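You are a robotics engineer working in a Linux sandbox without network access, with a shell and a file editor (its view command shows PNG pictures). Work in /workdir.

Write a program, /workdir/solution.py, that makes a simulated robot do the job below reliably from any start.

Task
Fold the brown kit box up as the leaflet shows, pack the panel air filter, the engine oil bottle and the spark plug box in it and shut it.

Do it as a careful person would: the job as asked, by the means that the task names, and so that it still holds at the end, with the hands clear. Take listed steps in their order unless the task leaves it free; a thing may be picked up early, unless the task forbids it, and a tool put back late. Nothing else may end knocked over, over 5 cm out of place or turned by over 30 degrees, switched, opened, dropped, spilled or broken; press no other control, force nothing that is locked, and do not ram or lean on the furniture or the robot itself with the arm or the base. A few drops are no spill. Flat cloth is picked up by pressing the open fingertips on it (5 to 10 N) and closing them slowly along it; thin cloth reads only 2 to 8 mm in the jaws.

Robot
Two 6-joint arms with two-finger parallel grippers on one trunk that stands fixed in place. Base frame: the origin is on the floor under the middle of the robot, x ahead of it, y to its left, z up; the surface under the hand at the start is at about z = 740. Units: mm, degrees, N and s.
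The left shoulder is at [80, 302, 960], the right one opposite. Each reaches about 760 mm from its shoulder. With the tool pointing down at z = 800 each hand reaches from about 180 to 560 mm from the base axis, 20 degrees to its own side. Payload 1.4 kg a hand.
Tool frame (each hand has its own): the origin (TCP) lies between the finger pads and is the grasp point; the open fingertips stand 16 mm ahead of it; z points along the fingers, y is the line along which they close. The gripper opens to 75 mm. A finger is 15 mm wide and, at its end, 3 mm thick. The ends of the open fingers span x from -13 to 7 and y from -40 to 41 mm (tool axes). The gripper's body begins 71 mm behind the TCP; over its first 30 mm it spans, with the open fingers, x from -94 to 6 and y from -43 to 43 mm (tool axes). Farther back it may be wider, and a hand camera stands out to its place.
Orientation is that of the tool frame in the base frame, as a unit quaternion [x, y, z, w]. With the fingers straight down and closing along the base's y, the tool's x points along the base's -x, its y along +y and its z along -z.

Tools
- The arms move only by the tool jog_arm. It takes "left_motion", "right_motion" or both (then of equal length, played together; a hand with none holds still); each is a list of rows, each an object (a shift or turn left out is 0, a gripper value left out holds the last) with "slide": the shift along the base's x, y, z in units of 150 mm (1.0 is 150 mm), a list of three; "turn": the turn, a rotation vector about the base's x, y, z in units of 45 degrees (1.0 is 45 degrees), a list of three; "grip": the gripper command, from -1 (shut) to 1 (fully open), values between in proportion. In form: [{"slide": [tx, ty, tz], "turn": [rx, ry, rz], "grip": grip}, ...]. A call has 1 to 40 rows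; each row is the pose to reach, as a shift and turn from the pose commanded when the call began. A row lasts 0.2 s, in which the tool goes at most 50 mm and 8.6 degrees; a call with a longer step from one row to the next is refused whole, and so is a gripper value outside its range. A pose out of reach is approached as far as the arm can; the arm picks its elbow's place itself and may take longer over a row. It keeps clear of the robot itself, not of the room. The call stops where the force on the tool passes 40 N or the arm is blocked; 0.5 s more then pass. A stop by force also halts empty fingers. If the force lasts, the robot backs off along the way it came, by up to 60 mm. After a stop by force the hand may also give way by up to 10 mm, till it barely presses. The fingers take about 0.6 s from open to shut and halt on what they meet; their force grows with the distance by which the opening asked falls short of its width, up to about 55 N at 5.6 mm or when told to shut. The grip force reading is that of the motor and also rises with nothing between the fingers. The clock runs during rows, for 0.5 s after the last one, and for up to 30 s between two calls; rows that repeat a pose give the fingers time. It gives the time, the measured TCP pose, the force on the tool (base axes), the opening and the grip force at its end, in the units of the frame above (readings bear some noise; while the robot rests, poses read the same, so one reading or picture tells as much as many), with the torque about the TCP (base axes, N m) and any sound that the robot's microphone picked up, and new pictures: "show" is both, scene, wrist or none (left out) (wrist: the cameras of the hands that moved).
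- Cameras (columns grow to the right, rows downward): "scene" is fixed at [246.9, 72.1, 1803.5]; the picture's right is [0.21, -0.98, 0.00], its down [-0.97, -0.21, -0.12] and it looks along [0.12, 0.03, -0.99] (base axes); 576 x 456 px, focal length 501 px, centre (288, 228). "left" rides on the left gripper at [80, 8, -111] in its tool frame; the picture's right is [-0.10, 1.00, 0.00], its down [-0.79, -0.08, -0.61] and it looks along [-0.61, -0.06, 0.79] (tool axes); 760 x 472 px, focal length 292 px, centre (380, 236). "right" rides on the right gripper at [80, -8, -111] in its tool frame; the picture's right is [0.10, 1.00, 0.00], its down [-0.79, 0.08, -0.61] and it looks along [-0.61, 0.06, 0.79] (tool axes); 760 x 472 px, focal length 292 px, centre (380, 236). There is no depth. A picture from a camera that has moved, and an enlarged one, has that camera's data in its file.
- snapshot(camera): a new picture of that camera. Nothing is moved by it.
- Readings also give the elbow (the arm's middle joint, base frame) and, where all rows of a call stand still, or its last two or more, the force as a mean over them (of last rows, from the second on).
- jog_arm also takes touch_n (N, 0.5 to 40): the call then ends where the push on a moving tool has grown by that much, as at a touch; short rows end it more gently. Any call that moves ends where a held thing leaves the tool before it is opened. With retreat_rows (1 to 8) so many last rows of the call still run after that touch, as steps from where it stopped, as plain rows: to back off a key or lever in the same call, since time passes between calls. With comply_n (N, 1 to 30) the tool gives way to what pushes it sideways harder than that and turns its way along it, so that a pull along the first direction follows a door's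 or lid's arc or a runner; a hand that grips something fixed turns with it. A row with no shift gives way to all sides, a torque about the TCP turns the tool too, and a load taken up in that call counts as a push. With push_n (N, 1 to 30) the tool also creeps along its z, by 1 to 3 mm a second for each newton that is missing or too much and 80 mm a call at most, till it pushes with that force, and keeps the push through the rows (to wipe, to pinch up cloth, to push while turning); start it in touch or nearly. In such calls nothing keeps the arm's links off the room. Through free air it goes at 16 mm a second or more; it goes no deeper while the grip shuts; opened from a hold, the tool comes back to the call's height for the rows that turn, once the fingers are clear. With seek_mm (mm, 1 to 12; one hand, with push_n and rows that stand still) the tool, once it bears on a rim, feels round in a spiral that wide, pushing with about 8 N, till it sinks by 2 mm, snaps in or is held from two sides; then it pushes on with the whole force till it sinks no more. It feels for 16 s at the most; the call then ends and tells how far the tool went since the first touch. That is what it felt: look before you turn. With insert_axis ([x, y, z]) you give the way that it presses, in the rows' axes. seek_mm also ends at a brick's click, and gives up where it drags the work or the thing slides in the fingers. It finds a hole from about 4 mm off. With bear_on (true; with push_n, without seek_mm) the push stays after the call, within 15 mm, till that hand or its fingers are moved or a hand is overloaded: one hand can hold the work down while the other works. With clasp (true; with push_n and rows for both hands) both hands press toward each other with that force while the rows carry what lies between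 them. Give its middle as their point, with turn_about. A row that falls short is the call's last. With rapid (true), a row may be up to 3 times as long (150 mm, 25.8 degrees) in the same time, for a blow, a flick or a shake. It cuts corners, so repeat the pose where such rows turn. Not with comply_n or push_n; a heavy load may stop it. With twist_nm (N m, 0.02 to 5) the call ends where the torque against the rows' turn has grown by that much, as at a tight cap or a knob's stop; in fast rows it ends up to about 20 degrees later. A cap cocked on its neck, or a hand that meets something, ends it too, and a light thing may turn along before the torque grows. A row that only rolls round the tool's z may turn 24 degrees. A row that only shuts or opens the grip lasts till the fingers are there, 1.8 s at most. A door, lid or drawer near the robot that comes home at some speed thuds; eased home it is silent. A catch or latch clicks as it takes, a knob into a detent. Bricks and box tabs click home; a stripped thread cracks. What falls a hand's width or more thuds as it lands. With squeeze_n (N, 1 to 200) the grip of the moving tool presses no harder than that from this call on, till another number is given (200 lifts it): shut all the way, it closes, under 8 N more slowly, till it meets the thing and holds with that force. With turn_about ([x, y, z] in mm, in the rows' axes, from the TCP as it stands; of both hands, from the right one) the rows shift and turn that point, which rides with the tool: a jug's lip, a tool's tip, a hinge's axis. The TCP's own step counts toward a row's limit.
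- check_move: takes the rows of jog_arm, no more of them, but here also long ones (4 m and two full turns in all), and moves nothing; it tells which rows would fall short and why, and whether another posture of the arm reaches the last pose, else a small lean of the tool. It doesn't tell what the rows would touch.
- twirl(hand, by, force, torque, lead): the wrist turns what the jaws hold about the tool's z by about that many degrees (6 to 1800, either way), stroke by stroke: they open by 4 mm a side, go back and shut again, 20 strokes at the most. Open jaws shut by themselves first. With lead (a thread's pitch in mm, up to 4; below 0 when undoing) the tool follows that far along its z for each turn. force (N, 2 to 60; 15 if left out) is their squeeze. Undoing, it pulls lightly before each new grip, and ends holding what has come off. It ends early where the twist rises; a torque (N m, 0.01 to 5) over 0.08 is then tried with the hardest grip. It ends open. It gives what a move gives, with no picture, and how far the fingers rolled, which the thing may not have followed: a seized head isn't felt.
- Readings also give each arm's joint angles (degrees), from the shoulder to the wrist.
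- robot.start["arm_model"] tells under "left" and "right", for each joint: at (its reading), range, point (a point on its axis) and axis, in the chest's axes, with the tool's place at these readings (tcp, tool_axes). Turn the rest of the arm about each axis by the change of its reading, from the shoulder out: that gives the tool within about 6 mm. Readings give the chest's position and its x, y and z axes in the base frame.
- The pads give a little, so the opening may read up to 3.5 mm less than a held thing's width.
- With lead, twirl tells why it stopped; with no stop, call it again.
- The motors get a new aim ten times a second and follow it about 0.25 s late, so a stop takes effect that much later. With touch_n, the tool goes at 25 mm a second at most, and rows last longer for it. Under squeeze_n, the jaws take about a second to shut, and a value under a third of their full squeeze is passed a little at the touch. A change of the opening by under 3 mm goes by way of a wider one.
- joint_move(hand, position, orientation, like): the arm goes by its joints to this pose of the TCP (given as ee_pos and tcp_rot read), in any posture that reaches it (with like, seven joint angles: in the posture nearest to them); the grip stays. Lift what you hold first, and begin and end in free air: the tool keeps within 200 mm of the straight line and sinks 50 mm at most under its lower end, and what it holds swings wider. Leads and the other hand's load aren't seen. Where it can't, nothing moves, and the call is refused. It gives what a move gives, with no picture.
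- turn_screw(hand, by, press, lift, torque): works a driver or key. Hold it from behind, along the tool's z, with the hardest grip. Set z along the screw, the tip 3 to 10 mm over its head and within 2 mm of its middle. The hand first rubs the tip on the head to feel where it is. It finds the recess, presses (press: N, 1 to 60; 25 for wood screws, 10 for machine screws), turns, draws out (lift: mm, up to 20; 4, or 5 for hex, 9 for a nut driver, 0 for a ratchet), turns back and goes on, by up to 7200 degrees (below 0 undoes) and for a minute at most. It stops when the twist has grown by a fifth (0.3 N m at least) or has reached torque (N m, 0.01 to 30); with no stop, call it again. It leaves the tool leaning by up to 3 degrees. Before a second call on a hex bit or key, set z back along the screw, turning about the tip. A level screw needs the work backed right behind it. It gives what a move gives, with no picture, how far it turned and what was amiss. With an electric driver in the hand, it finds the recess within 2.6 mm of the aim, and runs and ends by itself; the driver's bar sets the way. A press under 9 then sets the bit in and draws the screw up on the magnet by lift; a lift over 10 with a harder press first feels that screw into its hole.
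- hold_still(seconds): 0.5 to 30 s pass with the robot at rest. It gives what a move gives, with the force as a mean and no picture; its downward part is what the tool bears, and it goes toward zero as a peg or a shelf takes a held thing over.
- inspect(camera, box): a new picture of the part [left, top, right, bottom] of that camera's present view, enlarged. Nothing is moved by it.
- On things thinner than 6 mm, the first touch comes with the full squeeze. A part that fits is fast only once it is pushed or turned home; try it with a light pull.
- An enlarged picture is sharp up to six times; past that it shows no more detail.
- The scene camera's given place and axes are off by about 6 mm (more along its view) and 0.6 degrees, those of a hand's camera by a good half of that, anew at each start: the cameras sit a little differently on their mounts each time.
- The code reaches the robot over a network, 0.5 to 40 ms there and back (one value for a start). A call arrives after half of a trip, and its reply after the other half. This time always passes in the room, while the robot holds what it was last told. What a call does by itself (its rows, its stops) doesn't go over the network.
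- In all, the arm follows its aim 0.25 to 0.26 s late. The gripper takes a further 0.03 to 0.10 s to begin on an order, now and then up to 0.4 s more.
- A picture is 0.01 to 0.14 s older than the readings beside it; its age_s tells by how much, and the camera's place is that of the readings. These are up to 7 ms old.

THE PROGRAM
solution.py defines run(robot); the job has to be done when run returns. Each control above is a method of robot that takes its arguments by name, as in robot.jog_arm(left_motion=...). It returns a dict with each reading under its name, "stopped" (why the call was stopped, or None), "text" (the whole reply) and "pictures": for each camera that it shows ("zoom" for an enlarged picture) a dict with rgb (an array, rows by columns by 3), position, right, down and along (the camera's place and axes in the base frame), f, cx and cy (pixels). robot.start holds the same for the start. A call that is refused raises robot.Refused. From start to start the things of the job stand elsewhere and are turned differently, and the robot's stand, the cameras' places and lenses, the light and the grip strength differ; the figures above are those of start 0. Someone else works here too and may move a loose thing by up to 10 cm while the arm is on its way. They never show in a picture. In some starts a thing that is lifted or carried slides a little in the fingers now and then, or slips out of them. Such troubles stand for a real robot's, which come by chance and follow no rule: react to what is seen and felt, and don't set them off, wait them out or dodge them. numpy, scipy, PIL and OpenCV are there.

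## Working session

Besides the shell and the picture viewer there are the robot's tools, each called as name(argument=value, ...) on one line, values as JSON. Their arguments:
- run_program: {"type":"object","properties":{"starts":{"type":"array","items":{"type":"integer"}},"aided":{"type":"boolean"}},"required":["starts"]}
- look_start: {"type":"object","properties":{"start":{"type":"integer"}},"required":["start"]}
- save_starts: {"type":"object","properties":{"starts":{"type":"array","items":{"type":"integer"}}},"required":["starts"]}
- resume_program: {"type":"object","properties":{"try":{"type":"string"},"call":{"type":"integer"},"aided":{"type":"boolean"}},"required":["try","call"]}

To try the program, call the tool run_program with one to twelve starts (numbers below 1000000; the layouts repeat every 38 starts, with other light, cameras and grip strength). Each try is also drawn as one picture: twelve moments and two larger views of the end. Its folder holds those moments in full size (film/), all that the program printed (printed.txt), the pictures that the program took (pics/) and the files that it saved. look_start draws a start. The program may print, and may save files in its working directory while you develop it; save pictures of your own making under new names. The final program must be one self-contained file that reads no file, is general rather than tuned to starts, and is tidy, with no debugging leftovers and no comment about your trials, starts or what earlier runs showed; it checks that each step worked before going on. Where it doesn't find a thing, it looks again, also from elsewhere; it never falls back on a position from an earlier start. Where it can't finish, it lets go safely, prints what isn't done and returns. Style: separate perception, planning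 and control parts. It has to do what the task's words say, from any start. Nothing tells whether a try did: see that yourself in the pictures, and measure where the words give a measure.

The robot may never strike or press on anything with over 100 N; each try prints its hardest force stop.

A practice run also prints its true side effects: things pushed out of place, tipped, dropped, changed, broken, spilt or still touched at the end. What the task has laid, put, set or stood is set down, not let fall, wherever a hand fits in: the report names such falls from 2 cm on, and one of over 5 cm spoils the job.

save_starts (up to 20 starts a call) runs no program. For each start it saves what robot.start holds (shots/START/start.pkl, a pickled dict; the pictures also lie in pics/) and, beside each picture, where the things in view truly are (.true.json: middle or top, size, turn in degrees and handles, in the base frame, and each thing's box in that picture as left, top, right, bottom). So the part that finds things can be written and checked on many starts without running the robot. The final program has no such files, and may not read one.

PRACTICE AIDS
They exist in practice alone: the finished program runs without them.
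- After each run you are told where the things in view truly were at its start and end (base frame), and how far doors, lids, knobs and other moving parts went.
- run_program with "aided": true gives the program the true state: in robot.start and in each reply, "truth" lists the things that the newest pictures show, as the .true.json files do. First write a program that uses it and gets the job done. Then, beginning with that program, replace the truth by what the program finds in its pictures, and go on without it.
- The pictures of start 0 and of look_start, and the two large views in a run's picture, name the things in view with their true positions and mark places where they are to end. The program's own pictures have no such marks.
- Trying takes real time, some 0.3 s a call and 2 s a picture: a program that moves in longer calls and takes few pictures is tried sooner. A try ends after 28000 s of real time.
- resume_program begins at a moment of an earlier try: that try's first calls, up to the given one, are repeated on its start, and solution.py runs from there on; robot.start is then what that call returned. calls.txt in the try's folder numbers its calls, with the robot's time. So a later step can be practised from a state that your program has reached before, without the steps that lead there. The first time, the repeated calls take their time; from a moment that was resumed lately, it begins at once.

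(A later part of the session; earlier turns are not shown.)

```bash
cd /workdir; ls; wc -l src/*; cat src/i_job.py
```

```text
dev
dev_old1
dev_old2
dt
ed
lg
lib.py
mk
pics
runs
sd
shots
solution.py
src
start0
tmp
  106 src/a_geometry.py
  147 src/b_arm.py
   97 src/c_box.py
  207 src/d_see.py
  172 src/e_fit.py
  211 src/f_plan.py
  286 src/g_control.py
  580 src/h_skills.py
   90 src/i_job.py
 1896 total
# ======================================================================================================
# The job
# ======================================================================================================

class Step(NamedTuple):
    """A piece of work: what it does, the skill that does it, and the folds that it should leave."""
    name: str
    skill: object
    arguments: tuple = ()
    folds: dict = {}
    tries: int = 4


def wall_step(world):
    folds = world.folds
    for part in sorted(world.parts, key=lambda part: world.parts[part].pose[0, 3]):
        if (footprint(world.parts[part].corners()) & busy_cells(world.box, world.bench)).any():
            return Step(f"move the {part.name} aside", park_part, (part,), tries=6)
    if folds["back"] < 25 and (apart(world.box, world.bench.crosswise) > (22, 6)).any():
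        return Step("slide the blank between the hands", slide_blank, tries=9)
    if folds["front"] < 7:
        return Step("pry the front wall off the table", pry_front_wall, folds={"front": 13})
    if folds["back"] + folds["lid"] < 10:
        return Step("pry the lid off the table", pry_lid, folds={"lid": 18})
    if folds["back"] < WALL_UP:
        return Step("fold the back wall up", fold_back_wall, folds={"back": 76, "lid": 0})
    return Step("fold the front wall up", fold_front_wall, folds={"front": 84})


def next_step(world):
    """The first step of the leaflet that isn't seen to be done."""
    folds = world.folds
    if min(folds["front"], folds["back"]) < WALL_UP:
        return wall_step(world)
    if gape_of(folds) < 4:
        return None
    if gape_of(folds) < 55:
        return Step("tuck the flap in and shut the lid", tuck_in, folds={"lid": 95, "tuck": 84})
    if (apart(world.box, world.bench.facing) > (18, 6)).any():
        return Step("turn the box to face the robot", carry_box, tries=6)
    for hand in HANDS:
        ears = {hand + " front ear": 102, hand + " back ear": 101}
        if min(folds[ear] for ear in ears) < EAR_IN and not side_stands(folds, hand):
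            return Step(f"fold the {hand} ears in", fold_ears, (hand,), {**ears, "front": 75, "back": 69})
    for hand in HANDS:
        if not side_stands(folds, hand):
            squared = {**square_side(hand), "front": 85, "back": 86}
            return Step(f"roll the {hand} side wall over", fold_side_wall, (hand,), squared, tries=7)
    for part in world.parts:
        return Step(f"pack the {part.name}", pack_part, (part,), tries=6)
    return Step("fold the wings in and lower the lid", lower_lid,
                folds={"lid": 59, "tuck": 39, "left wing": 87, "right wing": 87})


def prepare(world):
    for _ in range(3):
        if world.calibrate():
            break
    world.survey(PARTS)
    things = [apply(world.box, at_height(OUTLINE))] + [seen.corners() for seen in world.parts.values()]
    world.table = map_table([world.snapshot(name) for name in ("scene", *HANDS)], things)
    world.bench = plan_bench(world.table)


def work(world):
    tries = collections.Counter()
    while step := next_step(world):
        tries[step.name] += 1
        if tries[step.name] > step.tries:
            raise Mishap(f"could not {step.name}")
        try:
            step.skill(world, *step.arguments)
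            world.arms.rest()
        except Mishap as mishap:
            print(f"Trying to {step.name}: {mishap}")
            world.arms.withdraw()
        world.look(step.folds)
        if step.skill in (park_part, pack_part):
            world.survey(list(world.parts))


def run(robot):
    world = World(robot)
    try:
        prepare(world)
        work(world)
        print("The box is folded, packed and shut.")
    except Mishap as mishap:
        print(f"Not done: {mishap}.")
        world.arms.withdraw()
```

```bash
cd /workdir; cat src/g_control.py
```

```text
# ======================================================================================================
# Control: moving the arms and looking
# ======================================================================================================

class Mishap(Exception):
    """A step could not go on as planned."""


class Arms:
    """Moves the soft arms along paths of aims, making up for their sag, their friction and the forces asked."""

    def __init__(self, robot):
        self.robot, self.reply, self.clicks = robot, robot.start, 0
        self.model, self.command, self.goal, self.lead = {}, {}, {}, {}
        for hand in HANDS:
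            self.model[hand] = ArmModel(hand, inv(self.reading(hand)) @ camera_pose(robot.start["pictures"][hand]))
            self.rebase(hand, 75)

    def reading(self, hand):
        return pose(Rotation.from_quat(self.reply[hand + "_tcp_rot"]).as_matrix(), self.reply[hand + "_ee_pos"])

    def joints(self, hand):
        q = inverse(hand, self.reading(hand))
        return np.delete(self.reply[hand + "_joint angles"], 2) if q is None else q

    def force(self, hand):
        return np.array(self.reply.get(hand + "_mean force", self.reply[hand + "_wrist_force"]))

    def opening(self, hand):
        return self.reply[hand + "_opening"]

    def where(self, hand):
        return self.model[hand].tool(self.joints(hand))

    def lag(self, hand):
        return apart(self.where(hand), self.goal[hand].T)[0]

    def rebase(self, hand, opening):
        """Starts afresh from where the arm has come to rest."""
        self.command[hand], self.goal[hand] = self.reading(hand), Aim(self.where(hand), opening=opening)
        self.lead[hand] = self.joints(hand), np.zeros(6)

    def order(self, hand, aim):
        """The pose to command so that the tool gets to its aim."""
        q = self.model[hand].joints(aim.T)
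        if q is None:
            raise Mishap(f"a place is out of the {hand} hand's reach")
        before, lead = self.lead[hand]
        lead = np.clip(lead + 2 * (q - before), -DEAD_BAND, DEAD_BAND)
        self.lead[hand] = q, lead
        return forward(hand, q + lead + joint_torques(hand, q, aim.wrench) * (MOTOR_GIVE + LINK_GIVE))

    def call(self, control, **arguments):
        try:
            self.reply = control(**arguments)
        except self.robot.Refused as refusal:
            raise Mishap(refusal) from refusal
        self.clicks += str(self.reply.get("heard")).count("click")
        return self.reply["stopped"]

    def swing(self, hand, T):
        """A long move through free air: by the joints, or in a straight line where the robot finds no such way."""
        command, opening = self.order(hand, Aim(T)), self.goal[hand].opening
        if self.opening(hand) > opening + 1.5:
            raise Mishap(f"the {hand} hand has caught hold of something")
        try:
            stop = self.call(self.robot.joint_move, hand=hand, position=command[:3, 3].tolist(),
                             orientation=Rotation.from_matrix(command[:3, :3]).as_quat().tolist(),
                             like=np.insert(self.lead[hand][0], 2, 0).tolist())
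        except Mishap:
            self.move({hand: T})
            return
        if stop:
            self.rebase(hand, opening)
            raise Mishap(stop)
        self.command[hand], self.goal[hand] = command, Aim(T, opening=opening)

    def rest(self):
        for hand in HANDS:
            if apart(self.goal[hand].T, REST[hand]).max() > 0.1:
                self.swing(hand, REST[hand])
                if self.goal[hand].opening > 0:
                    self.grip(hand, 0)

    def move(self, paths, speed=150.0, settle=0, carrying=False):
        """Moves each hand through its aim or list of aims; the lists of two hands are played in step."""
        rows = self.interpolate(paths, min(speed / 5, 42))
        rows = {hand: aims + aims[-1:] * settle for hand, aims in rows.items()}
        while all(rows.values()):
            done, stop = self.play({hand: aims[:40] for hand, aims in rows.items()})
            rows = {hand: aims[done:] for hand, aims in rows.items()}
            if stop:
                harmless = max(map(self.lag, rows)) < 8 if "out of reach" in stop else "left the tool" in stop and not carrying
                for hand, aims in rows.items():
                    self.rebase(hand, self.goal[hand].opening)
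                    aims[:0] = [self.goal[hand].toward(aim, t) for aim in aims[:1] for t in (0.25, 0.5, 0.75)]
                if not harmless:
                    raise Mishap(stop)

    def interpolate(self, paths, step):
        rows = {hand: [self.goal[hand]] for hand in paths}
        for aims in zip(*(path if isinstance(path, list) else [path] for path in paths.values())):
            legs = [(done[-1], aim if isinstance(aim, Aim) else Aim(aim)) for done, aim in zip(rows.values(), aims)]
            count = max(start.rows_to(end, step) for start, end in legs)
            for done, (start, end) in zip(rows.values(), legs):
                done += [start.toward(end, (k + 1) / count) for k in range(count)]
        return {hand: done[1:] for hand, done in rows.items()}

    def play(self, rows):
        """One call of jog_arm. Gives the number of rows done and why it stopped, if it did."""
        orders = {hand: [self.order(hand, aim) for aim in aims] for hand, aims in rows.items()}
        motions = {hand + "_motion": [{"slide": ((T - self.command[hand])[:3, 3] / 150).tolist(),
                                       "turn": (log_rot((T @ inv(self.command[hand]))[:3, :3]) * 4 / np.pi).tolist(),
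                                       "grip": aim.opening / 37.5 - 1} for T, aim in zip(orders[hand], aims)]
                   for hand, aims in rows.items()}
        stop = self.call(self.robot.jog_arm, **motions)
        last_row = re.search(r"row (\d+)", stop or "")
        for hand, aims in rows.items():
            done = int(last_row[1]) if last_row else len(aims)
            self.command[hand], self.goal[hand] = orders[hand][done - 1], aims[done - 1]
        return done, stop or next((key for key in self.reply if "out of reach" in key), None)

    def grip(self, hand, opening, squeeze=200):
        stop = self.call(self.robot.jog_arm, squeeze_n=squeeze, **{hand + "_motion": [{"grip": opening / 37.5 - 1}]})
        self.goal[hand].opening = opening
        if stop:
            self.rebase(hand, opening)

    def pinch(self, hand, what, squeeze=200):
        self.grip(hand, 0, squeeze)
        if not 1.2 < self.opening(hand) < 16:
            raise Mishap(f"the {hand} hand missed {what}")

    def wait(self, seconds):
        self.call(self.robot.hold_still, seconds=seconds)

    def feel_table(self, poses):
        """Lowers the fingertips from just above the given poses; tells how much higher than there the table is."""
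        self.move({hand: raised(T, 3) for hand, T in poses.items()}, speed=40)
        free, levels = {hand: self.force(hand)[2] for hand in poses}, {}
        for depth in (2.5, 4.5, 7):
            feeling = [hand for hand in poses if hand not in levels]
            if feeling:
                self.move({hand: raised(poses[hand], -depth) for hand in feeling}, speed=20)
            for hand in feeling:
                push, height = self.force(hand)[2] - free[hand], self.where(hand)[2, 3] - poses[hand][2, 3]
                if push > 3.5 or height + depth > 1.8 or depth == 7:
                    levels[hand] = height + 0.08 * push
        return levels

    def withdraw(self):
        """Lets go of whatever the hands hold and takes them back the way their fingers point, then up and away."""
        for hand in HANDS:
            if apart(self.goal[hand].T, REST[hand]).max() > 0.1:
                for back, up in ((0, 0), (50, 10), (0, 90), (0, 100)):
                    T = raised(drawn_back(self.where(hand), back), up)
                    with contextlib.suppress(Mishap):
                        self.move({hand: Aim(T, opening=min(self.opening(hand) + 10, 75))}, speed=100, settle=1)
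        with contextlib.suppress(Mishap):
            self.rest()


class World:
    """What is known of the box, the parts and the table, and the looks that keep it up to date."""
    CALIBRATION_VIEWS = ((15, 0, 0), (15, 0, 70), (15, 0, -70), (30, 50, 0), (30, -50, 30), (40, 0, 90), (40, 0, -90))

    def __init__(self, robot):
        self.robot, self.arms = robot, Arms(robot)
        self.lenses = {name: (data["f"], np.array([data["cx"], data["cy"]]))
                       for name, data in robot.start["pictures"].items()}
        self.scene = camera_pose(robot.start["pictures"]["scene"])
        self.box, self.folds, self.table, self.bench = None, dict.fromkeys(CREASES, 0.0), None, None
        self.parts, self.brought, self.clicks = {}, set(), dict.fromkeys(HANDS, 0)

    def camera(self, name):
        return self.scene if name == "scene" else self.arms.where(name) @ self.arms.model[name].mount

    def snapshot(self, name):
        return Picture(self.robot.snapshot(camera=name)["pictures"][name], self.camera(name))

    def zoom(self, name, points):
        """An enlarged picture that takes in the given points."""
        camera, (f, centre) = self.camera(name), self.lenses[name]
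        seen = apply(inv(camera), points)
        pixels = seen[:, :2] / np.maximum(seen[:, 2:], 1) * f + centre
        low = np.clip(pixels.min(0) - 12, 0, 2 * centre - 40)
        high = np.clip(pixels.max(0) + 12, low + 40, 2 * centre)
        reply = self.robot.inspect(camera=name, box=np.r_[low, high].astype(int).tolist())
        return Picture(reply["pictures"]["zoom"], camera)

    def locate_blank(self):
        self.arms.rest()
        for name in ("scene", *HANDS):
            blank = search_blank(self.snapshot(name), range(0, 360, 4))
            picture = self.zoom("scene", apply(blank, at_height(OUTLINE)))
            blank = fit_blank(picture, blank, (25, 12, 8, 4))
            if blank is not None:
                return blank, picture
        raise Mishap("the flat blank isn't seen")

    def calibrate(self):
        """Uses the flat blank as a gauge for the scene camera and both arms. Tells whether it lay still."""
        self.box, picture = self.locate_blank()
        scene = fit_camera(picture, self.box, (6, 3), spread=(6, 6, 12, 0.6, 0.6, 0.6))
        self.scene = self.scene if scene is None else scene
        for hand in HANDS:
            self.calibrate_arm(hand)
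        shift = -np.mean([model.x[:3] for model in self.arms.model.values()], axis=0) * [1, 1, 0]
        self.scene, gauge = pose(place=shift) @ self.scene, pose(place=shift) @ self.box
        for hand, model in self.arms.model.items():
            model.set(np.r_[model.x[:3] + shift, model.x[3:]])
            self.arms.rebase(hand, 0)
        self.box = self.locate_blank()[0]
        return apart(self.box, gauge).max() < 1.5

    def calibrate_arm(self, hand):
        model, views = self.arms.model[hand], []
        for view in self.CALIBRATION_VIEWS + (None,):
            try:
                self.arms.swing(hand, viewing_pose(model, apply(self.box, [0, 40, 0]), *view) if view else REST[hand])
            except Mishap:
                continue
            self.arms.wait(0.7)
            picture = self.snapshot(hand)
            if not views:
                rough = search_blank(picture, yaw_of(self.box) + np.arange(-12, 13, 3))
                picture.camera = self.box @ inv(rough) @ picture.camera
            camera = fit_camera(picture, self.box, (40, 25, 12, 6, 3) if view else (6, 3))
            if camera is not None:
                views.append((self.arms.joints(hand), camera))
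                model.learn(views)
        if len(views) < 5:
            raise Mishap(f"the {hand} camera saw too little of the blank")

    def look(self, expected):
        """Clears the view and measures the box. Looks again, more widely, where it has moved or is badly seen."""
        self.arms.rest()
        for margin in (0, 40, 120, 40):
            corners = np.concatenate(panel_corners(self.box, self.folds | expected) + panel_corners(self.box, self.folds))
            corners += margin * unit(corners - corners.mean(0)) * [1, 1, 0]
            pictures = [self.zoom(name, corners) for name in ("scene", *HANDS)]
            box, folds, seen = fit_box(pictures, self.table, self.box, self.folds, expected)
            if seen > 0.45:
                self.box, shift = box, apart(box, self.box)[0]
                if shift < 15:
                    self.folds = folds
                    return
        raise Mishap("the box isn't seen standing on the table")

    def note(self, part, pictures):
        """Notes where a part lies on the table or takes it as packed, if the pictures show it. Tells whether they do."""
        sightings = [seen for seen in (find_part(picture, part) for picture in pictures)
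                     if seen and (abs(apply(inv(self.box), seen.pose[:3, 3])[:2]) > (95, 62)).any()]
        if part in self.parts and any(apart(seen.pose, self.parts[part].pose)[0] < 15 for seen in sightings):
            sightings.append(self.parts[part]._replace(misfit=3))
        if sightings:
            self.parts[part] = min(sightings, key=lambda seen: seen.misfit)
        elif part in self.brought and any(lies_in_box(picture, part, self.box) for picture in pictures):
            del self.parts[part]
        else:
            return False
        return True

    def survey(self, parts):
        """Finds these parts: from above, or else with the hands' cameras."""
        self.arms.rest()
        halves = [self.zoom("scene", at_height([(x, y * s) for x in (200, 800) for y in (-90, 620)], TABLE))
                  for s in (1, -1)]
        for part in parts:
            if not self.note(part, halves):
                self.seek(part)

    def seek(self, part):
        """Looks for a part where it was last seen, in the box, and then all over the table."""
        places = [self.parts[part].pose[:2, 3].clip((300, -360), (700, 360))] if part in self.parts else []
        for x, y in places + [self.box[:2, 3]] + list(itertools.product((350, 620), (330, -330))):
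            hand = HANDS[int(y < 0)]
            self.arms.grip(hand, 75)
            self.arms.swing(hand, viewing_pose(self.arms.model[hand], [x, y, TABLE], 5, distance=400))
            pictures = [self.snapshot(hand)]
            self.arms.rest()
            if self.note(part, pictures):
                return
        raise Mishap(f"the {part.name} isn't seen")
```

```bash
cd /workdir; cat src/h_skills.py | sed -n 1,330p
```

```text
# ======================================================================================================
# Control: handling the parts
# ======================================================================================================

def take_part(world, part, hand, frame, hold):
    """Looks at a part once more from just above it and grips it. Gives the frame that it was taken in."""
    arms = world.arms
    arms.swing(hand, raised(frame @ hold, HOVER))
    arms.grip(hand, 75)
    seen = find_part(world.snapshot(hand), part)
    if seen is None:
        raise Mishap(f"the {part.name} isn't under the hand")
    world.parts[part] = seen
    found = min((seen.pose, seen.pose @ planar(0, 0, 180)), key=lambda T: apart(T, frame)[1])
    if apart(found, frame).max() > 25 or not arms.model[hand].reaches(found @ hold, 1):
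        raise Mishap(f"the {part.name} has moved")
    arms.move({hand: [raised(found @ hold, seen.size[2] + 8), found @ hold]})
    arms.grip(hand, 0, squeeze=PART_SQUEEZE)
    if abs(arms.opening(hand) - seen.size[1]) > 6:
        raise Mishap(f"the fingers missed the {part.name}")
    return found


def carry_part(world, part, hand, path):
    """Takes the held part along a path and sets it down at the end, or back at the start if the way is blocked."""
    arms, width, passed = world.arms, world.arms.opening(hand), [world.arms.goal[hand].T]
    try:
        for T in path[:-1]:
            arms.move({hand: T}, carrying=True)
            passed.append(T)
        arms.move({hand: path[-1]}, speed=70, carrying=True)
        if arms.where(hand)[2, 3] > path[-1][2, 3] + 7:
            raise Mishap(f"something lies under the {part.name}")
    except Mishap:
        if arms.opening(hand) > width - 4:
            arms.move({hand: passed[::-1]}, speed=100, carrying=True)
        raise
    arms.grip(hand, width + 8)
    arms.move({hand: raised(path[-1], 80)})


def carrying_height(world):
    return 12 + max(seen.size[2] for seen in world.parts.values())


def pull_part(world, part):
    plan = plan_pull(world.arms.model, world.parts[part])
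    if plan is None:
        raise Mishap(f"the {part.name} is out of reach")
    (hand, start, end), arms = plan, world.arms
    arms.swing(hand, drawn_back(raised(start, 25), 45))
    arms.move({hand: Aim(raised(start, 15), opening=0)})
    level = arms.feel_table({hand: start})[hand] + 3
    arms.move({hand: [raised(start, level), raised(end, level)]}, speed=70)
    arms.move({hand: [raised(blend(end, start, 0.2), height) for height in (10, 60)]})


def park_part(world, part):
    """Lays a part down beside the place of work, turned so that it can be packed from there."""
    plan = plan_parking(world.arms.model, world.parts[part], taken_cells(world, part))
    if plan is None:
        return pull_part(world, part)
    hand, frame, hold, spot = plan
    frame, height = take_part(world, part, hand, frame, hold), carrying_height(world)
    return carry_part(world, part, hand, [raised(frame @ hold, height), raised(spot @ hold, height), spot @ hold])


def pack_part(world, part):
    seen = world.parts[part]
    grasp = next(plan_grasps(world.arms.model, seen.pose, (PACKING_PITCH, 35)), None)
    if grasp is None:
        park_part(world, part)
        return
    hand, frame, hold = grasp
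    frame, height = take_part(world, part, hand, frame, hold), carrying_height(world)
    slot, beside = slot_pose(world.box, part, seen.size), world.box @ planar(-170 * SIDE[hand], -8, 90)
    way = [raised(frame, height), raised(beside, 72), raised(slot @ planar(-6, 0, 0), 70), raised(slot, 45), slot]
    world.brought.add(part)
    carry_part(world, part, hand, [T @ hold for T in way])
    world.arms.move({hand: raised(beside @ planar(-30, 0, 0) @ hold, 110)})


# ======================================================================================================
# Control: moving the blank and raising its front and back walls
# ======================================================================================================

def slide_blank(world):
    """Slides the flat blank between two fingertips that stand on the table."""
    arms, pairs = world.arms, NOOK_PAIRS if max(world.folds.values()) < 7 else NOOK_PAIRS[:1]
    task = arms.model, world.box, world.bench.crosswise, world.table, pairs
    plan = plan_slide(*task, clearance=55) or plan_slide(*task, clearance=35)
    if plan is None:
        raise Mishap("the blank is out of the hands' reach")
    fingers, way = plan
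    first, last = ({finger.hand: finger.pose(station) for finger in fingers} for station in (way[0], way[-1]))
    along = [first] + [{finger.hand: finger.pose(station, -4) for finger in fingers} for station in way]
    for hand in HANDS:
        arms.swing(hand, raised(first[hand], 60))
    arms.move({hand: Aim(raised(first[hand], 10), opening=0) for hand in HANDS}, settle=3)
    levels = arms.feel_table(first)
    arms.move({hand: [raised(poses[hand], levels[hand] - 0.2) for poses in along] for hand in HANDS}, speed=60)
    world.box = way[-1]
    arms.move({hand: [raised(blend(along[-1][hand], last[hand], 0.5), 3), raised(last[hand], 50)] for hand in HANDS})


def arc(u, crease, radius, angle, behind=0.0):
    """A place behind a flap that turns up about a crease along u."""
    return np.array([u, crease + radius * cos(angle) + behind * sin(angle), radius * sin(angle) - behind * cos(angle)])


def arc_force(angle, turning, inward=0.0):
    return np.array([0, -turning * sin(angle) - inward * cos(angle), turning * cos(angle) - inward * sin(angle)])


class Pin:
    """A shut hand that pins the box to the table with its fingertips."""

    def __init__(self, world, hand, place, stance, point=(6, 2, 16), press=20):
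        self.arms, self.hand, self.side = world.arms, hand, Side(world.box, hand)
        self.place, self.stance, self.point, self.press = np.add(place, CARD / 2 * EZ), stance, point, press

    def above(self, height, outward=0):
        return self.side.aim(self.place + [0, outward, height], self.stance, self.point, opening=0)

    def against(self, force=(0, 0, 0)):
        """Presses down and takes up most of the force that the other hand exerts."""
        return self.side.aim(self.place, self.stance, self.point, (-0.7 * force[0], 0.7 * force[1], -self.press), 0)

    def take(self):
        self.arms.move({self.hand: self.above(12)}, settle=2)
        self.arms.move({self.hand: [self.above(-1.5), self.against()]}, speed=80)

    def leave(self, height=80, outward=0):
        self.arms.move({self.hand: [self.above(0), self.above(12), self.above(height, outward)]})


def pry(world, hand, pin, u, length, lift, stages, curl=0.0):
    """Lifts a flat flap by friction on its cut edge, so far that it keeps a gap for a fingertip."""
    arms, side = world.arms, Side(world.box, hand)

    def pad(angle, gap=0, height=0, force=(0, 0, 0)):
        radius = length * (1 - curl * (angle / 40) ** 2) + gap
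        return side.aim(arc(u, 59, radius, angle, CARD / 2) + height * EZ, (0, 5.5), (0, 20, 16), force, 40)

    arms.swing(hand, pad(0, 6, 70).T)
    arms.move({hand: pad(0, 5, 10)}, settle=1)
    level = arms.feel_table({hand: pad(0, 5).T})[hand]
    for top, thrust in stages:
        arms.move({hand: [pad(0, 5, level - 1), pad(0, -8, level - 1)]}, speed=40)
        angles = np.r_[0, np.linspace(0, top, 5)]
        forces = [arc_force(angle, lift * min(1, angle / 14) - 3 * (angle == 0), thrust) for angle in angles]
        arms.move({hand: [pad(angle, 0, level, force) for angle, force in zip(angles, forces)],
                   pin.hand: [pin.against(force) for force in forces]}, speed=90)
        arms.move({hand: [pad(top / 3, force=arc_force(0, 0, thrust / 2)), pad(top / 4, 8)],
                   pin.hand: [pin.against()] * 2}, speed=80)
    arms.move({hand: [pad(0, 14, 45), pad(0, 20, 130)]})


def pry_front_wall(world):
    pin = Pin(world, "right", (-25, 20, 0), (15, 25), (6, 0, 16), 22)
    world.arms.swing(pin.hand, pin.above(90).T)
    pin.take()
    pry(world, "left", pin, -25, 58.4, 4.7, ((19, 14), (32, 12)))
    pin.leave(90)


def pry_lid(world):
    pin = Pin(world, "left", (-20, 15, 0), (20, 55))
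    world.arms.swing(pin.hand, pin.above(80).T)
    pin.take()
    pry(world, "right", pin, -20, WALL + LID + TUCK, 1.3, ((26, 7.5), (42, 7)), 0.08)
    pin.leave()


class Pusher:
    """A shut hand whose tip gets under the front or back wall and turns it about its crease."""

    def __init__(self, world, hand, u, last_lean):
        self.arms, self.hand, self.side = world.arms, hand, Side(world.box, hand)
        self.u, self.last_lean = u, last_lean

    def tip(self, v, z, lean=58, force=(0, 0, 0)):
        return self.side.aim((self.u, v, z), (20, lean), (3, 0, 16), force, 0)

    def behind(self, angle, force=(0, 0, 0)):
        return self.tip(*arc(0, 59, 49, angle, 4)[1:], np.interp(angle, (20, 138), (58, self.last_lean)), force)

    def wedge(self, pin):
        self.arms.move({self.hand: self.tip(126, 3)}, speed=80)
        self.arms.move({self.hand: [self.tip(116, 3), self.tip(108, 4)],
                        pin.hand: [pin.against(), pin.against((0, -8, 0))]}, speed=60)

    def turn(self, pin, first, last):
        angles = np.linspace(first, last, 2 + int((last - first) / 10))
        forces = [arc_force(angle, min(5.3, (angle - first) / 4 + 1)) for angle in angles]
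        self.arms.move({self.hand: list(map(self.behind, angles, forces)), pin.hand: list(map(pin.against, forces))},
                       speed=80)

    def release(self, pin, last):
        angles = np.linspace(last, 0.45 * last, 6)[1:]
        self.arms.move({self.hand: list(map(self.behind, angles)), pin.hand: [pin.against()] * 5}, speed=100)


def fold_back_wall(world):
    """Lifts the lid out of the way and bends the back wall well past upright, since it springs back."""
    arms, push = world.arms, Pusher(world, "right", -20, 35)
    pin = Pin(world, "left", (-10, 5, 0), (0, 50), (0, 2, 16))
    arms.swing(pin.hand, pin.above(80).T)
    arms.swing(push.hand, push.tip(330, 70, 50).T)
    pin.take()
    arms.move({push.hand: [push.tip(315, 20, 50), push.tip(300, 8)]}, settle=1)
    lifting = ((20, 140), (40, 140), (58, 130), (66, 95), (66, 40))
    arms.move({push.hand: [push.tip(255, 12)] + [push.tip(*arc(0, 117, r, angle, 3)[1:]) for angle, r in lifting]})
    push.wedge(pin)
    push.turn(pin, 12, 80)
    push.release(pin, 80)
    pin.leave(15)
    pin = Pin(world, "left", (-10, 45, 0), (0, 54), (0, 2, 16))
    pin.take()
    push.turn(pin, 40, 145)
    pin.leave(25, 30)
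    arms.move({pin.hand: [pin.side.aim(arc(-10, -14, 95, angle, 3) + 36 * EZ, (10, 70)) for angle in (15, 35, 55, 70)]})
    arms.wait(3)
    arms.move({pin.hand: pin.above(40, 30)})
    pin.take()
    push.release(pin, 145)
    arms.move({push.hand: [push.tip(140, 30), push.tip(260, 80, 40)]})
    pin.leave(70, 100)


def over_the_lid(world):
    """The way of the right hand to the middle of the box that lies crosswise."""
    side = Side(world.box, "right")
    return [side.aim((-60, 260, 260), (28, 20)).T, side.aim((-35, 10, 250), (28, 0)).T]


def fold_front_wall(world):
    arms, push = world.arms, Pusher(world, "left", -30, 52)
    pin = Pin(world, "right", (-30, 10, 0), (28, 0), (6, 0, 16))
    arms.swing(push.hand, push.tip(170, 80).T)
    arms.move({pin.hand: over_the_lid(world) + [pin.above(150)]})
    pin.take()
    arms.move({push.hand: push.tip(140, 25)}, settle=1)
    push.wedge(pin)
    push.turn(pin, 12, 145)
    arms.wait(8)
    push.release(pin, 145)
    arms.move({push.hand: [push.tip(140, 40), push.tip(200, 120, 40)]})
    pin.leave(100)
    arms.move({pin.hand: over_the_lid(world)[::-1]})


def carry_box(world):
    """Takes the box by its front wall and sets it down facing the robot."""
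    arms, start, goal, wall = world.arms, world.box, world.bench.facing, world.folds["front"]
    crosswise = apart(start, goal)[1] > 40
    grasp = rot(EX, 90 - wall) @ rot(EY, 25) @ rot(EZ, 180) @ DOWN

    def grip(box, height, opening=None):
        return Aim(box @ tool_at(grasp, (40, -59 - height * cos(wall), height * sin(wall))), opening=opening)

    if crosswise:
        arms.move({"right": over_the_lid(world)})
    else:
        arms.swing("right", grip(start, 110).T)
    arms.move({"right": grip(start, 90, 60)}, settle=1)
    arms.move({"right": grip(start, 30)})
    arms.pinch("right", "the front wall")
    arms.move({"right": [grip(blend(start, goal, t), 31) for t in np.linspace(0, 1, 9)]}, speed=80, carrying=True)
    world.box = goal
    arms.grip("right", 50)
    arms.move({"right": grip(goal, 120)})


# ======================================================================================================
# Control: the ears and the side walls
# ======================================================================================================

# Pitch, lean, turn and roll of the hand with the back (1) or front (-1) ear at 0, 60, 110 and 150 degrees.
EAR_STANCES = {1: ((10, 35, 35, 38), (55, 45, 20, 5), (0, 0, 0, 0), (0, -15, -45, -60)),
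               -1: ((35, 25, 5, -5), (10, 20, 25, 24), (0, 0, 0, 0), (-60, -55, -40, -20))}


def ear_aim(side, end, angle, push=0):
    """The shut fingertips behind the back or front ear as it stands at an angle."""
    wall, radius, height = 80 - 4 * end, np.interp(angle, (60, 110), (44, 41)), np.interp(angle, (80, 140), (24, 10))
    _, v, inward = arc(0, 90, radius, angle, 4)
    place = end * (59 + height * cos(wall) - inward * sin(wall)), v, height * sin(wall) + inward * cos(wall)
    stance = [np.interp(angle, (0, 60, 110, 150), values) for values in EAR_STANCES[end]]
    return side.aim(place, stance, force=(-end * push * cos(angle), -push * sin(angle), 0), opening=0)


def fold_ears(world, hand):
    """Lays those ears of one side that still stand out flat against their walls, from where they spring back."""
    arms, side = world.arms, Side(world.box, hand)
    pin = Pin(world, other(hand), (-10, 125, 0), (20, 30), press=14)
    arms.swing(pin.hand, pin.above(90).T)
    pin.take()

    def fold(end, far, near):
        start = ear_aim(side, end, -25)
        arms.swing(hand, pose(place=side.vector(far)) @ start.T)
        arms.move({hand: [Aim(pose(place=side.vector(near)) @ start.T, opening=0), start]})
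        arms.move({hand: [ear_aim(side, end, angle, np.clip(angle / 15, 0, 1.5)) for angle in range(-10, 171, 15)]})
        arms.wait(6)

    if world.folds[hand + " back ear"] < EAR_IN:
        fold(1, (-10, 50, 65), (0, 30, 0))
        arms.move({hand: [ear_aim(side, 1, angle) for angle in range(150, 59, -15)] + [side.aim((0, 150, 80), (30, 30))]})
    if world.folds[hand + " front ear"] < EAR_IN:
        fold(-1, (0, 0, 80), (0, 0, 45))
        way_back = ((150, 8), (130, 18), (110, 20), (90, 22), (90, 70))
        arms.move({hand: [raised(ear_aim(side, -1, angle).T, z) for angle, z in way_back]})
    pin.leave(90)


def wall_aim(side, angle, push=0):
    """Angles up to 90 raise the outer wall; the next 180 roll the inner wall over with the inner finger."""
    radius = np.interp(angle, (30, 90, 150, 195, 240, 265), (43, 37, 37, 43, 39, 30))
    outer, rim, behind = min(angle, 90), angle - max(angle - 90, 0) / 2, np.interp(angle, (150, 200), (4, 1.4))
    place = arc(0, 93.2, WALL, outer) + arc(0, 0, 6.8, rim) + arc(0, 0, radius, angle, behind)
    opening = max(0, np.interp(angle, (110, 160), (0, 1)) * (np.interp(angle, (180, 230), (104, 95)) - place[1]))
    stance = np.interp(angle, (20, 130), (15, 34)), np.interp(angle, (20, 90, 170, 215), (58, 45, 15, 0))
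    return side.aim(place, stance, (0, -opening / 2, 16), arc_force(angle, push), opening)


class Clamp:
    """A hand that grips the box on its own side and can tip it about the outermost edge there."""

    def __init__(self, world, hand, T, edge, point, press):
```

```bash
cd /workdir; cat src/h_skills.py | sed -n 331,580p
```

```text
        self.arms, self.hand, self.side = world.arms, hand, Side(world.box, hand)
        self.T, self.edge, self.point, self.press = T, edge, apply(inv(T), self.side.point(point)), press

    def tipped(self, angle):
        return self.side.tipped(self.T, self.edge, angle)

    def against(self, force=(0, 0, 0)):
        return Aim(self.T, self.side.vector((0, 0.7 * force[1], -self.press)), self.point)

    def leave(self):
        self.arms.move({self.hand: self.T})
        self.arms.grip(self.hand, 36)
        self.arms.move({self.hand: [raised(self.T, 48), raised(drawn_back(self.T, 40), 48)]})


def clamp_back_ear(world, hand):
    """Grips the back ear and with it draws the back wall upright."""
    arms, side, corner = world.arms, Side(world.box, hand), (59, 88, 0)

    def grip(wall, height=0, opening=None):
        T = hinge(side.point(corner), side.axes @ EY, 92 - wall) @ side.aim((24, 85, 16), (46, 0, -7)).T
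        return Aim(raised(T, height), opening=opening)

    arms.swing(hand, grip(80, 80).T)
    arms.move({hand: [grip(76, 55, 40)] * 3 + [grip(68), grip(68, opening=10)]}, settle=1)
    arms.pinch(hand, "the back ear", squeeze=6)
    arms.move({hand: [grip(74), grip(80), grip(86), grip(92), grip(92, -3), grip(92)]}, speed=50)
    arms.pinch(hand, "the back ear")
    return Clamp(world, hand, grip(87.5).T, 215, corner, 6)


def clamp_side_wall(world, hand):
    T = Side(world.box, hand).aim((0, 90, 36), (25, 0), (0, 0, 0)).T
    world.arms.swing(hand, drawn_back(T, 85))
    world.arms.move({hand: [Aim(drawn_back(T, 60), opening=50)] * 3 + [T]})
    world.arms.pinch(hand, "the side wall", squeeze=25)
    return Clamp(world, hand, T, 95, (0, 90, 36), 10)


def right_front_wall(world, hand):
    """Pinches the front wall upright."""
    arms, side = world.arms, Side(world.box, hand)

    def grip(u, back=0, opening=None):
        return side.aim((u, 42, 30), (0, 35, 0, 90), (0, 0, 16 + back), opening=opening)

    arms.swing(hand, grip(-68, 90).T)
    arms.move({hand: [grip(-68, 65, 50)] * 3 + [grip(-68), grip(-63, opening=24), grip(-59, opening=8)]}, settle=1)
    arms.pinch(hand, "the front wall")
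    arms.grip(hand, 40)
    arms.move({hand: grip(-59, 90)})


def seat_tabs(world, hand):
    """Pinches the double wall shut and strokes down it, which draws the inner wall's tabs into their slots."""
    arms, side, clicks = world.arms, Side(world.box, hand), world.arms.clicks

    def grip(z, pull=0):
        return side.aim((0, 89, z), (34, 0), force=(0, 0, -pull))

    for squeeze in (25, 32, 40):
        arms.pinch(hand, "the side wall")
        arms.move({hand: grip(33)})
        arms.grip(hand, 0, squeeze)
        with contextlib.suppress(Mishap):
            arms.move({hand: [grip(28, 10), grip(14, 18), grip(14, 4)]}, speed=50)
        arms.grip(hand, 20)
        if arms.clicks > clicks:
            break
        arms.move({hand: grip(32)})
    arms.move({hand: side.aim((0, 89, 75), (20, 0))})


def press_rim(world, hand):
    """Presses on the rim's inner edge, so that the tabs click home."""
    side = Side(world.box, hand)
    stages = ((75, 0), (60, 0), (59, 25), (59, 25), (60, 0), (75, 0))
    pressing = [side.aim((0, 85, z), (20, 0, 0, -60), force=(0, 0, -force), opening=0) for z, force in stages]
    world.arms.move({hand: pressing + [side.aim((-30, 120, 130), (22, 10, 0, -30))]}, speed=100)


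def get_under_side_wall(world, hand, clamp):
    """Tips the box so that the fingertips get under the flat side wall."""
    arms, side = world.arms, Side(world.box, hand)
    arms.swing(hand, side.aim((0, 250, 60), (15, 58)).T)
    arms.move({hand: side.aim((0, 240, 10), (15, 58), opening=0), clamp.hand: clamp.tipped(6)}, settle=2)
    arms.move({hand: side.aim((0, 200, 10), (15, 58))})
    arms.move({clamp.hand: [clamp.T, clamp.against()]}, speed=60)


def straddle_side_wall(world, hand, clamp):
    """Takes a side wall that has sprung half open between the open fingertips and stands it up again."""
    arms, side = world.arms, Side(world.box, hand)
    upright = side.aim((0, 96, 38), (34, 22), (0, 24, 16), opening=48)
    path = [side.tipped(upright.T, 93.2, out) for out in np.linspace(100 - world.folds[hand + " outer"], 0, 5)]
    arms.swing(hand, drawn_back(path[0], 70))
    arms.move({hand: Aim(drawn_back(path[0], 40), opening=upright.opening), clamp.hand: clamp.against()}, settle=2)
    arms.move({hand: path}, speed=80)


def roll_side_wall(world, hand, clamp, *sweeps):
    """Pushes the side wall through these series of angles, and checks after each that it has followed."""
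    side = Side(world.box, hand)
    for angles in sweeps:
        pushes = np.interp(angles, (15, 30, 90, 110, 180, 230), (0, 1.5, 1.5, 2.5, 3.5, 0))
        world.arms.move({hand: [wall_aim(side, angle, push) for angle, push in zip(angles, pushes)],
                         clamp.hand: [clamp.against(force) for force in map(arc_force, angles, pushes)]}, speed=80)
        if world.arms.lag(hand) > 14:
            raise Mishap("the side wall doesn't give way")


def fold_side_wall(world, hand):
    """Raises a side wall, rolls it over the ears and locks it, while the other hand holds the box."""
    arms, clicks, other_stands = world.arms, world.arms.clicks, side_stands(world.folds, other(hand))
    clamp = (clamp_side_wall if other_stands else clamp_back_ear)(world, other(hand))
    if world.folds[hand + " rim"] + world.folds[hand + " inner"] > 25:
        straddle_side_wall(world, hand, clamp)
    else:
        if not other_stands:
            arms.move({clamp.hand: clamp.against()})
            right_front_wall(world, hand)
        get_under_side_wall(world, hand, clamp)
        roll_side_wall(world, hand, clamp, range(15, 106, 15), (122, 135), (150, 165), (180, 195))
    roll_side_wall(world, hand, clamp, (210,), (225, 240), (250, 260))
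    seat_tabs(world, hand)
    press_rim(world, hand)
    world.clicks[hand] += arms.clicks - clicks
    clamp.leave()


# ======================================================================================================
# Control: the lid
# ======================================================================================================

HELD_GAPE = 90


def flap_aim(box, hand, flap, gape, angle, back=0, opening=None):
    """A grip on the tuck flap or on a hand's own lid wing, or the pose that far back from it."""
    s, name = -SIDE[hand], flap if flap == "tuck" else f"{hand} {flap}"
    slant, x, y = (50, 25, 252) if flap == "tuck" else (40, 121, 189)
    along, across = np.array([-s * sin(slant), -cos(slant), 0]), np.array([s * cos(slant), -sin(slant), 0])
    grip = tool_at(np.c_[across, np.cross(along, across), along], (s * x, y, 0), (0, 0, 16 + back))
    return Aim(panel_poses(box, {"back": 87, "lid": 93 - gape, name: angle})[name] @ grip, opening=opening)


def wing_aims(box, stages, hands=HANDS):
    return {hand: [flap_aim(box, hand, "wing", *stage) for stage in stages] for hand in hands}


def crease_tuck(world, wing):
    """Bends the tuck flap with the left hand while the right one holds the lid by its wing."""
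    arms, box, tuck = world.arms, world.box, world.folds["tuck"]
    arms.swing("left", flap_aim(box, "left", "tuck", HELD_GAPE, tuck, 70).T)
    arms.move({"left": [flap_aim(box, "left", "tuck", HELD_GAPE, tuck, back, 70) for back in (70, 70, 70, 0)]})
    arms.pinch("left", "the tuck flap")
    stages = ((92, 30), (95, 60), (97, 84), (97, 84), (94, 60), (HELD_GAPE, 40))
    arms.move({"left": [flap_aim(box, "left", "tuck", *stage) for stage in stages],
               "right": [flap_aim(box, "right", "wing", stage[0], wing) for stage in stages]})
    arms.grip("left", 40)
    arms.move({"left": flap_aim(box, "left", "tuck", *stages[-1], 82)})


def on_tuck(side, gape, height=0, push=0):
    """The shut fingertips on the tuck flap, close to its crease."""
    flap = rot(EY, gape - 36)
    place = [62, -20, WALL + height] + rot(EY, gape) @ [-LID, 0, 0] + flap @ [-14, 0, CARD / 2]
    return side.aim(place, (0, 25, 0, 75), (6, 0, 16), -push * flap @ EZ, 0)


def lower_lid(world):
    """Folds the tuck flap and the wings in and lowers the lid till the wings run inside the side walls."""
    arms, box, folds = world.arms, world.box, world.folds
    sides = {hand: Side(box, hand) for hand in HANDS}

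    def take_wing(hand, gape):
        wing = folds[hand + " wing"]
        arms.move(wing_aims(box, [(min(gape, HELD_GAPE), wing, 60, 70)] * 3 + [(min(gape, 94), wing)], [hand]))
        arms.pinch(hand, "the lid's wing")
        arms.move(wing_aims(box, [(HELD_GAPE, wing)], [hand]))

    def leave_wing(hand):
        arms.grip(hand, 24)
        arms.move({hand: [flap_aim(box, hand, "wing", 50, 92, 26), sides[hand].aim((-40, 135, 100), (72, 0))]})

    arms.swing("right", flap_aim(box, "right", "wing", HELD_GAPE, folds["right wing"], 60).T)
    take_wing("right", gape_of(folds))
    if folds["tuck"] < 30:
        crease_tuck(world, folds["right wing"])
    else:
        arms.swing("left", flap_aim(box, "left", "wing", HELD_GAPE, folds["left wing"], 60).T)
    take_wing("left", HELD_GAPE)
    arms.move(wing_aims(box, ((90, 20), (89, 40), (86, 60), (78, 80), (74, 93))))
    arms.move(wing_aims(box, ((66, 93), (58, 92), (49, 92))))
    leave_wing("right")
    side = sides["right"]
    arms.move({"right": [side.aim((-30, 130, 185), (15, 20, 0, 45), opening=0), on_tuck(side, 49, 35), on_tuck(side, 49, 2)]})
    leave_wing("left")
    arms.move({"left": sides["left"].aim((-60, 200, 130), (45, 15))})
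    arms.move({"right": [on_tuck(side, gape, 0, 3) for gape in (45, 35, 25, 15, 8)]}, speed=80)
    arms.move({"right": [on_tuck(side, 28), on_tuck(side, 40, 15), on_tuck(side, 40, 45)]})


def ramp_aim(side, gape, tuck, push=0, back=0):
    """The sloping back of one finger against the tuck flap's edge, which slides down it as the flap folds."""
    edge = [63, -28, WALL] + rot(EY, gape) @ [-LID, 0, 0] + rot(EY, gape - tuck) @ [-TUCK, 0, CARD / 2]
    roll, nod = np.interp(tuck, (45, 85), (70, 90)), np.interp(tuck, (85, 105), (0, 5))
    place = edge - [back + np.interp(roll, (70, 90), (15, 7)), 0, np.interp(tuck, (40, 105), (13, 17))]
    slope = np.interp(tuck, (45, 105), (38, 15))
    return side.aim(np.maximum(place, [-np.inf, -np.inf, 62]), (0, 15, 0, roll, nod), (0, 15, 16),
                    (push * cos(slope), 0, -push * sin(slope)), 30)


def on_lid(side, gape, height=0, push=0):
    lid = rot(EY, gape)
    return side.aim([62, 42, WALL] + lid @ [-78, 0, CARD / 2 + height], (-8, 52), (6, 2, 16), -push * lid @ EZ, 0)


def tuck_in(world):
    """The right hand folds the tuck flap under and guides it like a shoehorn while the left one lowers the lid."""
    arms, left, right = world.arms, Side(world.box, "left"), Side(world.box, "right")
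    gape, tuck = gape_of(world.folds), world.folds["tuck"]
    nod = np.interp(gape, (30, 36), (8, 12))

    def horn(u, z, opening=0, force=(0, 0, 0)):
        return right.aim((u, -28, z), (0, 15, 0, 90, nod), (0, opening / 2, 16), force, opening)

    pin = Pin(world, "left", (10, 86, WALL), (10, 26), press=24)
    arms.swing("left", pin.above(50, 50).T)
    arms.swing("right", raised(ramp_aim(right, gape, tuck, back=20).T, 80))
    arms.move({"left": pin.above(30, 30)}, settle=2)
    pin.take()
    arms.move({"right": ramp_aim(right, gape, tuck, back=8)})
    stages = [(angle, np.interp(angle, (40, 60, 90), (2, 4, 4.5))) for angle in np.linspace(tuck, 104, 7)]
    arms.move({"right": [ramp_aim(right, gape, *stage) for stage in stages],
               "left": [pin.against((push, 0, 0)) for _, push in stages]}, speed=60)
    arms.move({"right": horn(-56, 50, 30, (3, 0, 0))}, speed=60)
    arms.move({"right": horn(-58, 50, 12, (2, 0, 0))}, speed=60, settle=1)
    arms.pinch("right", "the front wall", squeeze=10)
    pin.leave(40, 20)
    arms.move({"right": horn(-62, 50, 0, (0, 0, -3)), "left": left.aim((15, 110, 140), (5, 45))})
    arms.move({"left": on_lid(left, gape + 6, 15)})
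    arms.move({"left": [on_lid(left, gape + 3)] + [on_lid(left, g, 0, 12) for g in np.linspace(gape, 9, 5)]}, speed=30)
    arms.grip("right", 12)
    arms.move({"right": [horn(-62, 66, 12), horn(-72, 85, 12)]}, speed=60)
    arms.move({"right": right.aim((-80, 100, 140), (0, 25, 0, 90))})
    arms.move({"left": [on_lid(left, 4, 0, 12), on_lid(left, -1, 0, 22)]}, speed=50)
    arms.move({"left": on_lid(left, 0, 70)})
```

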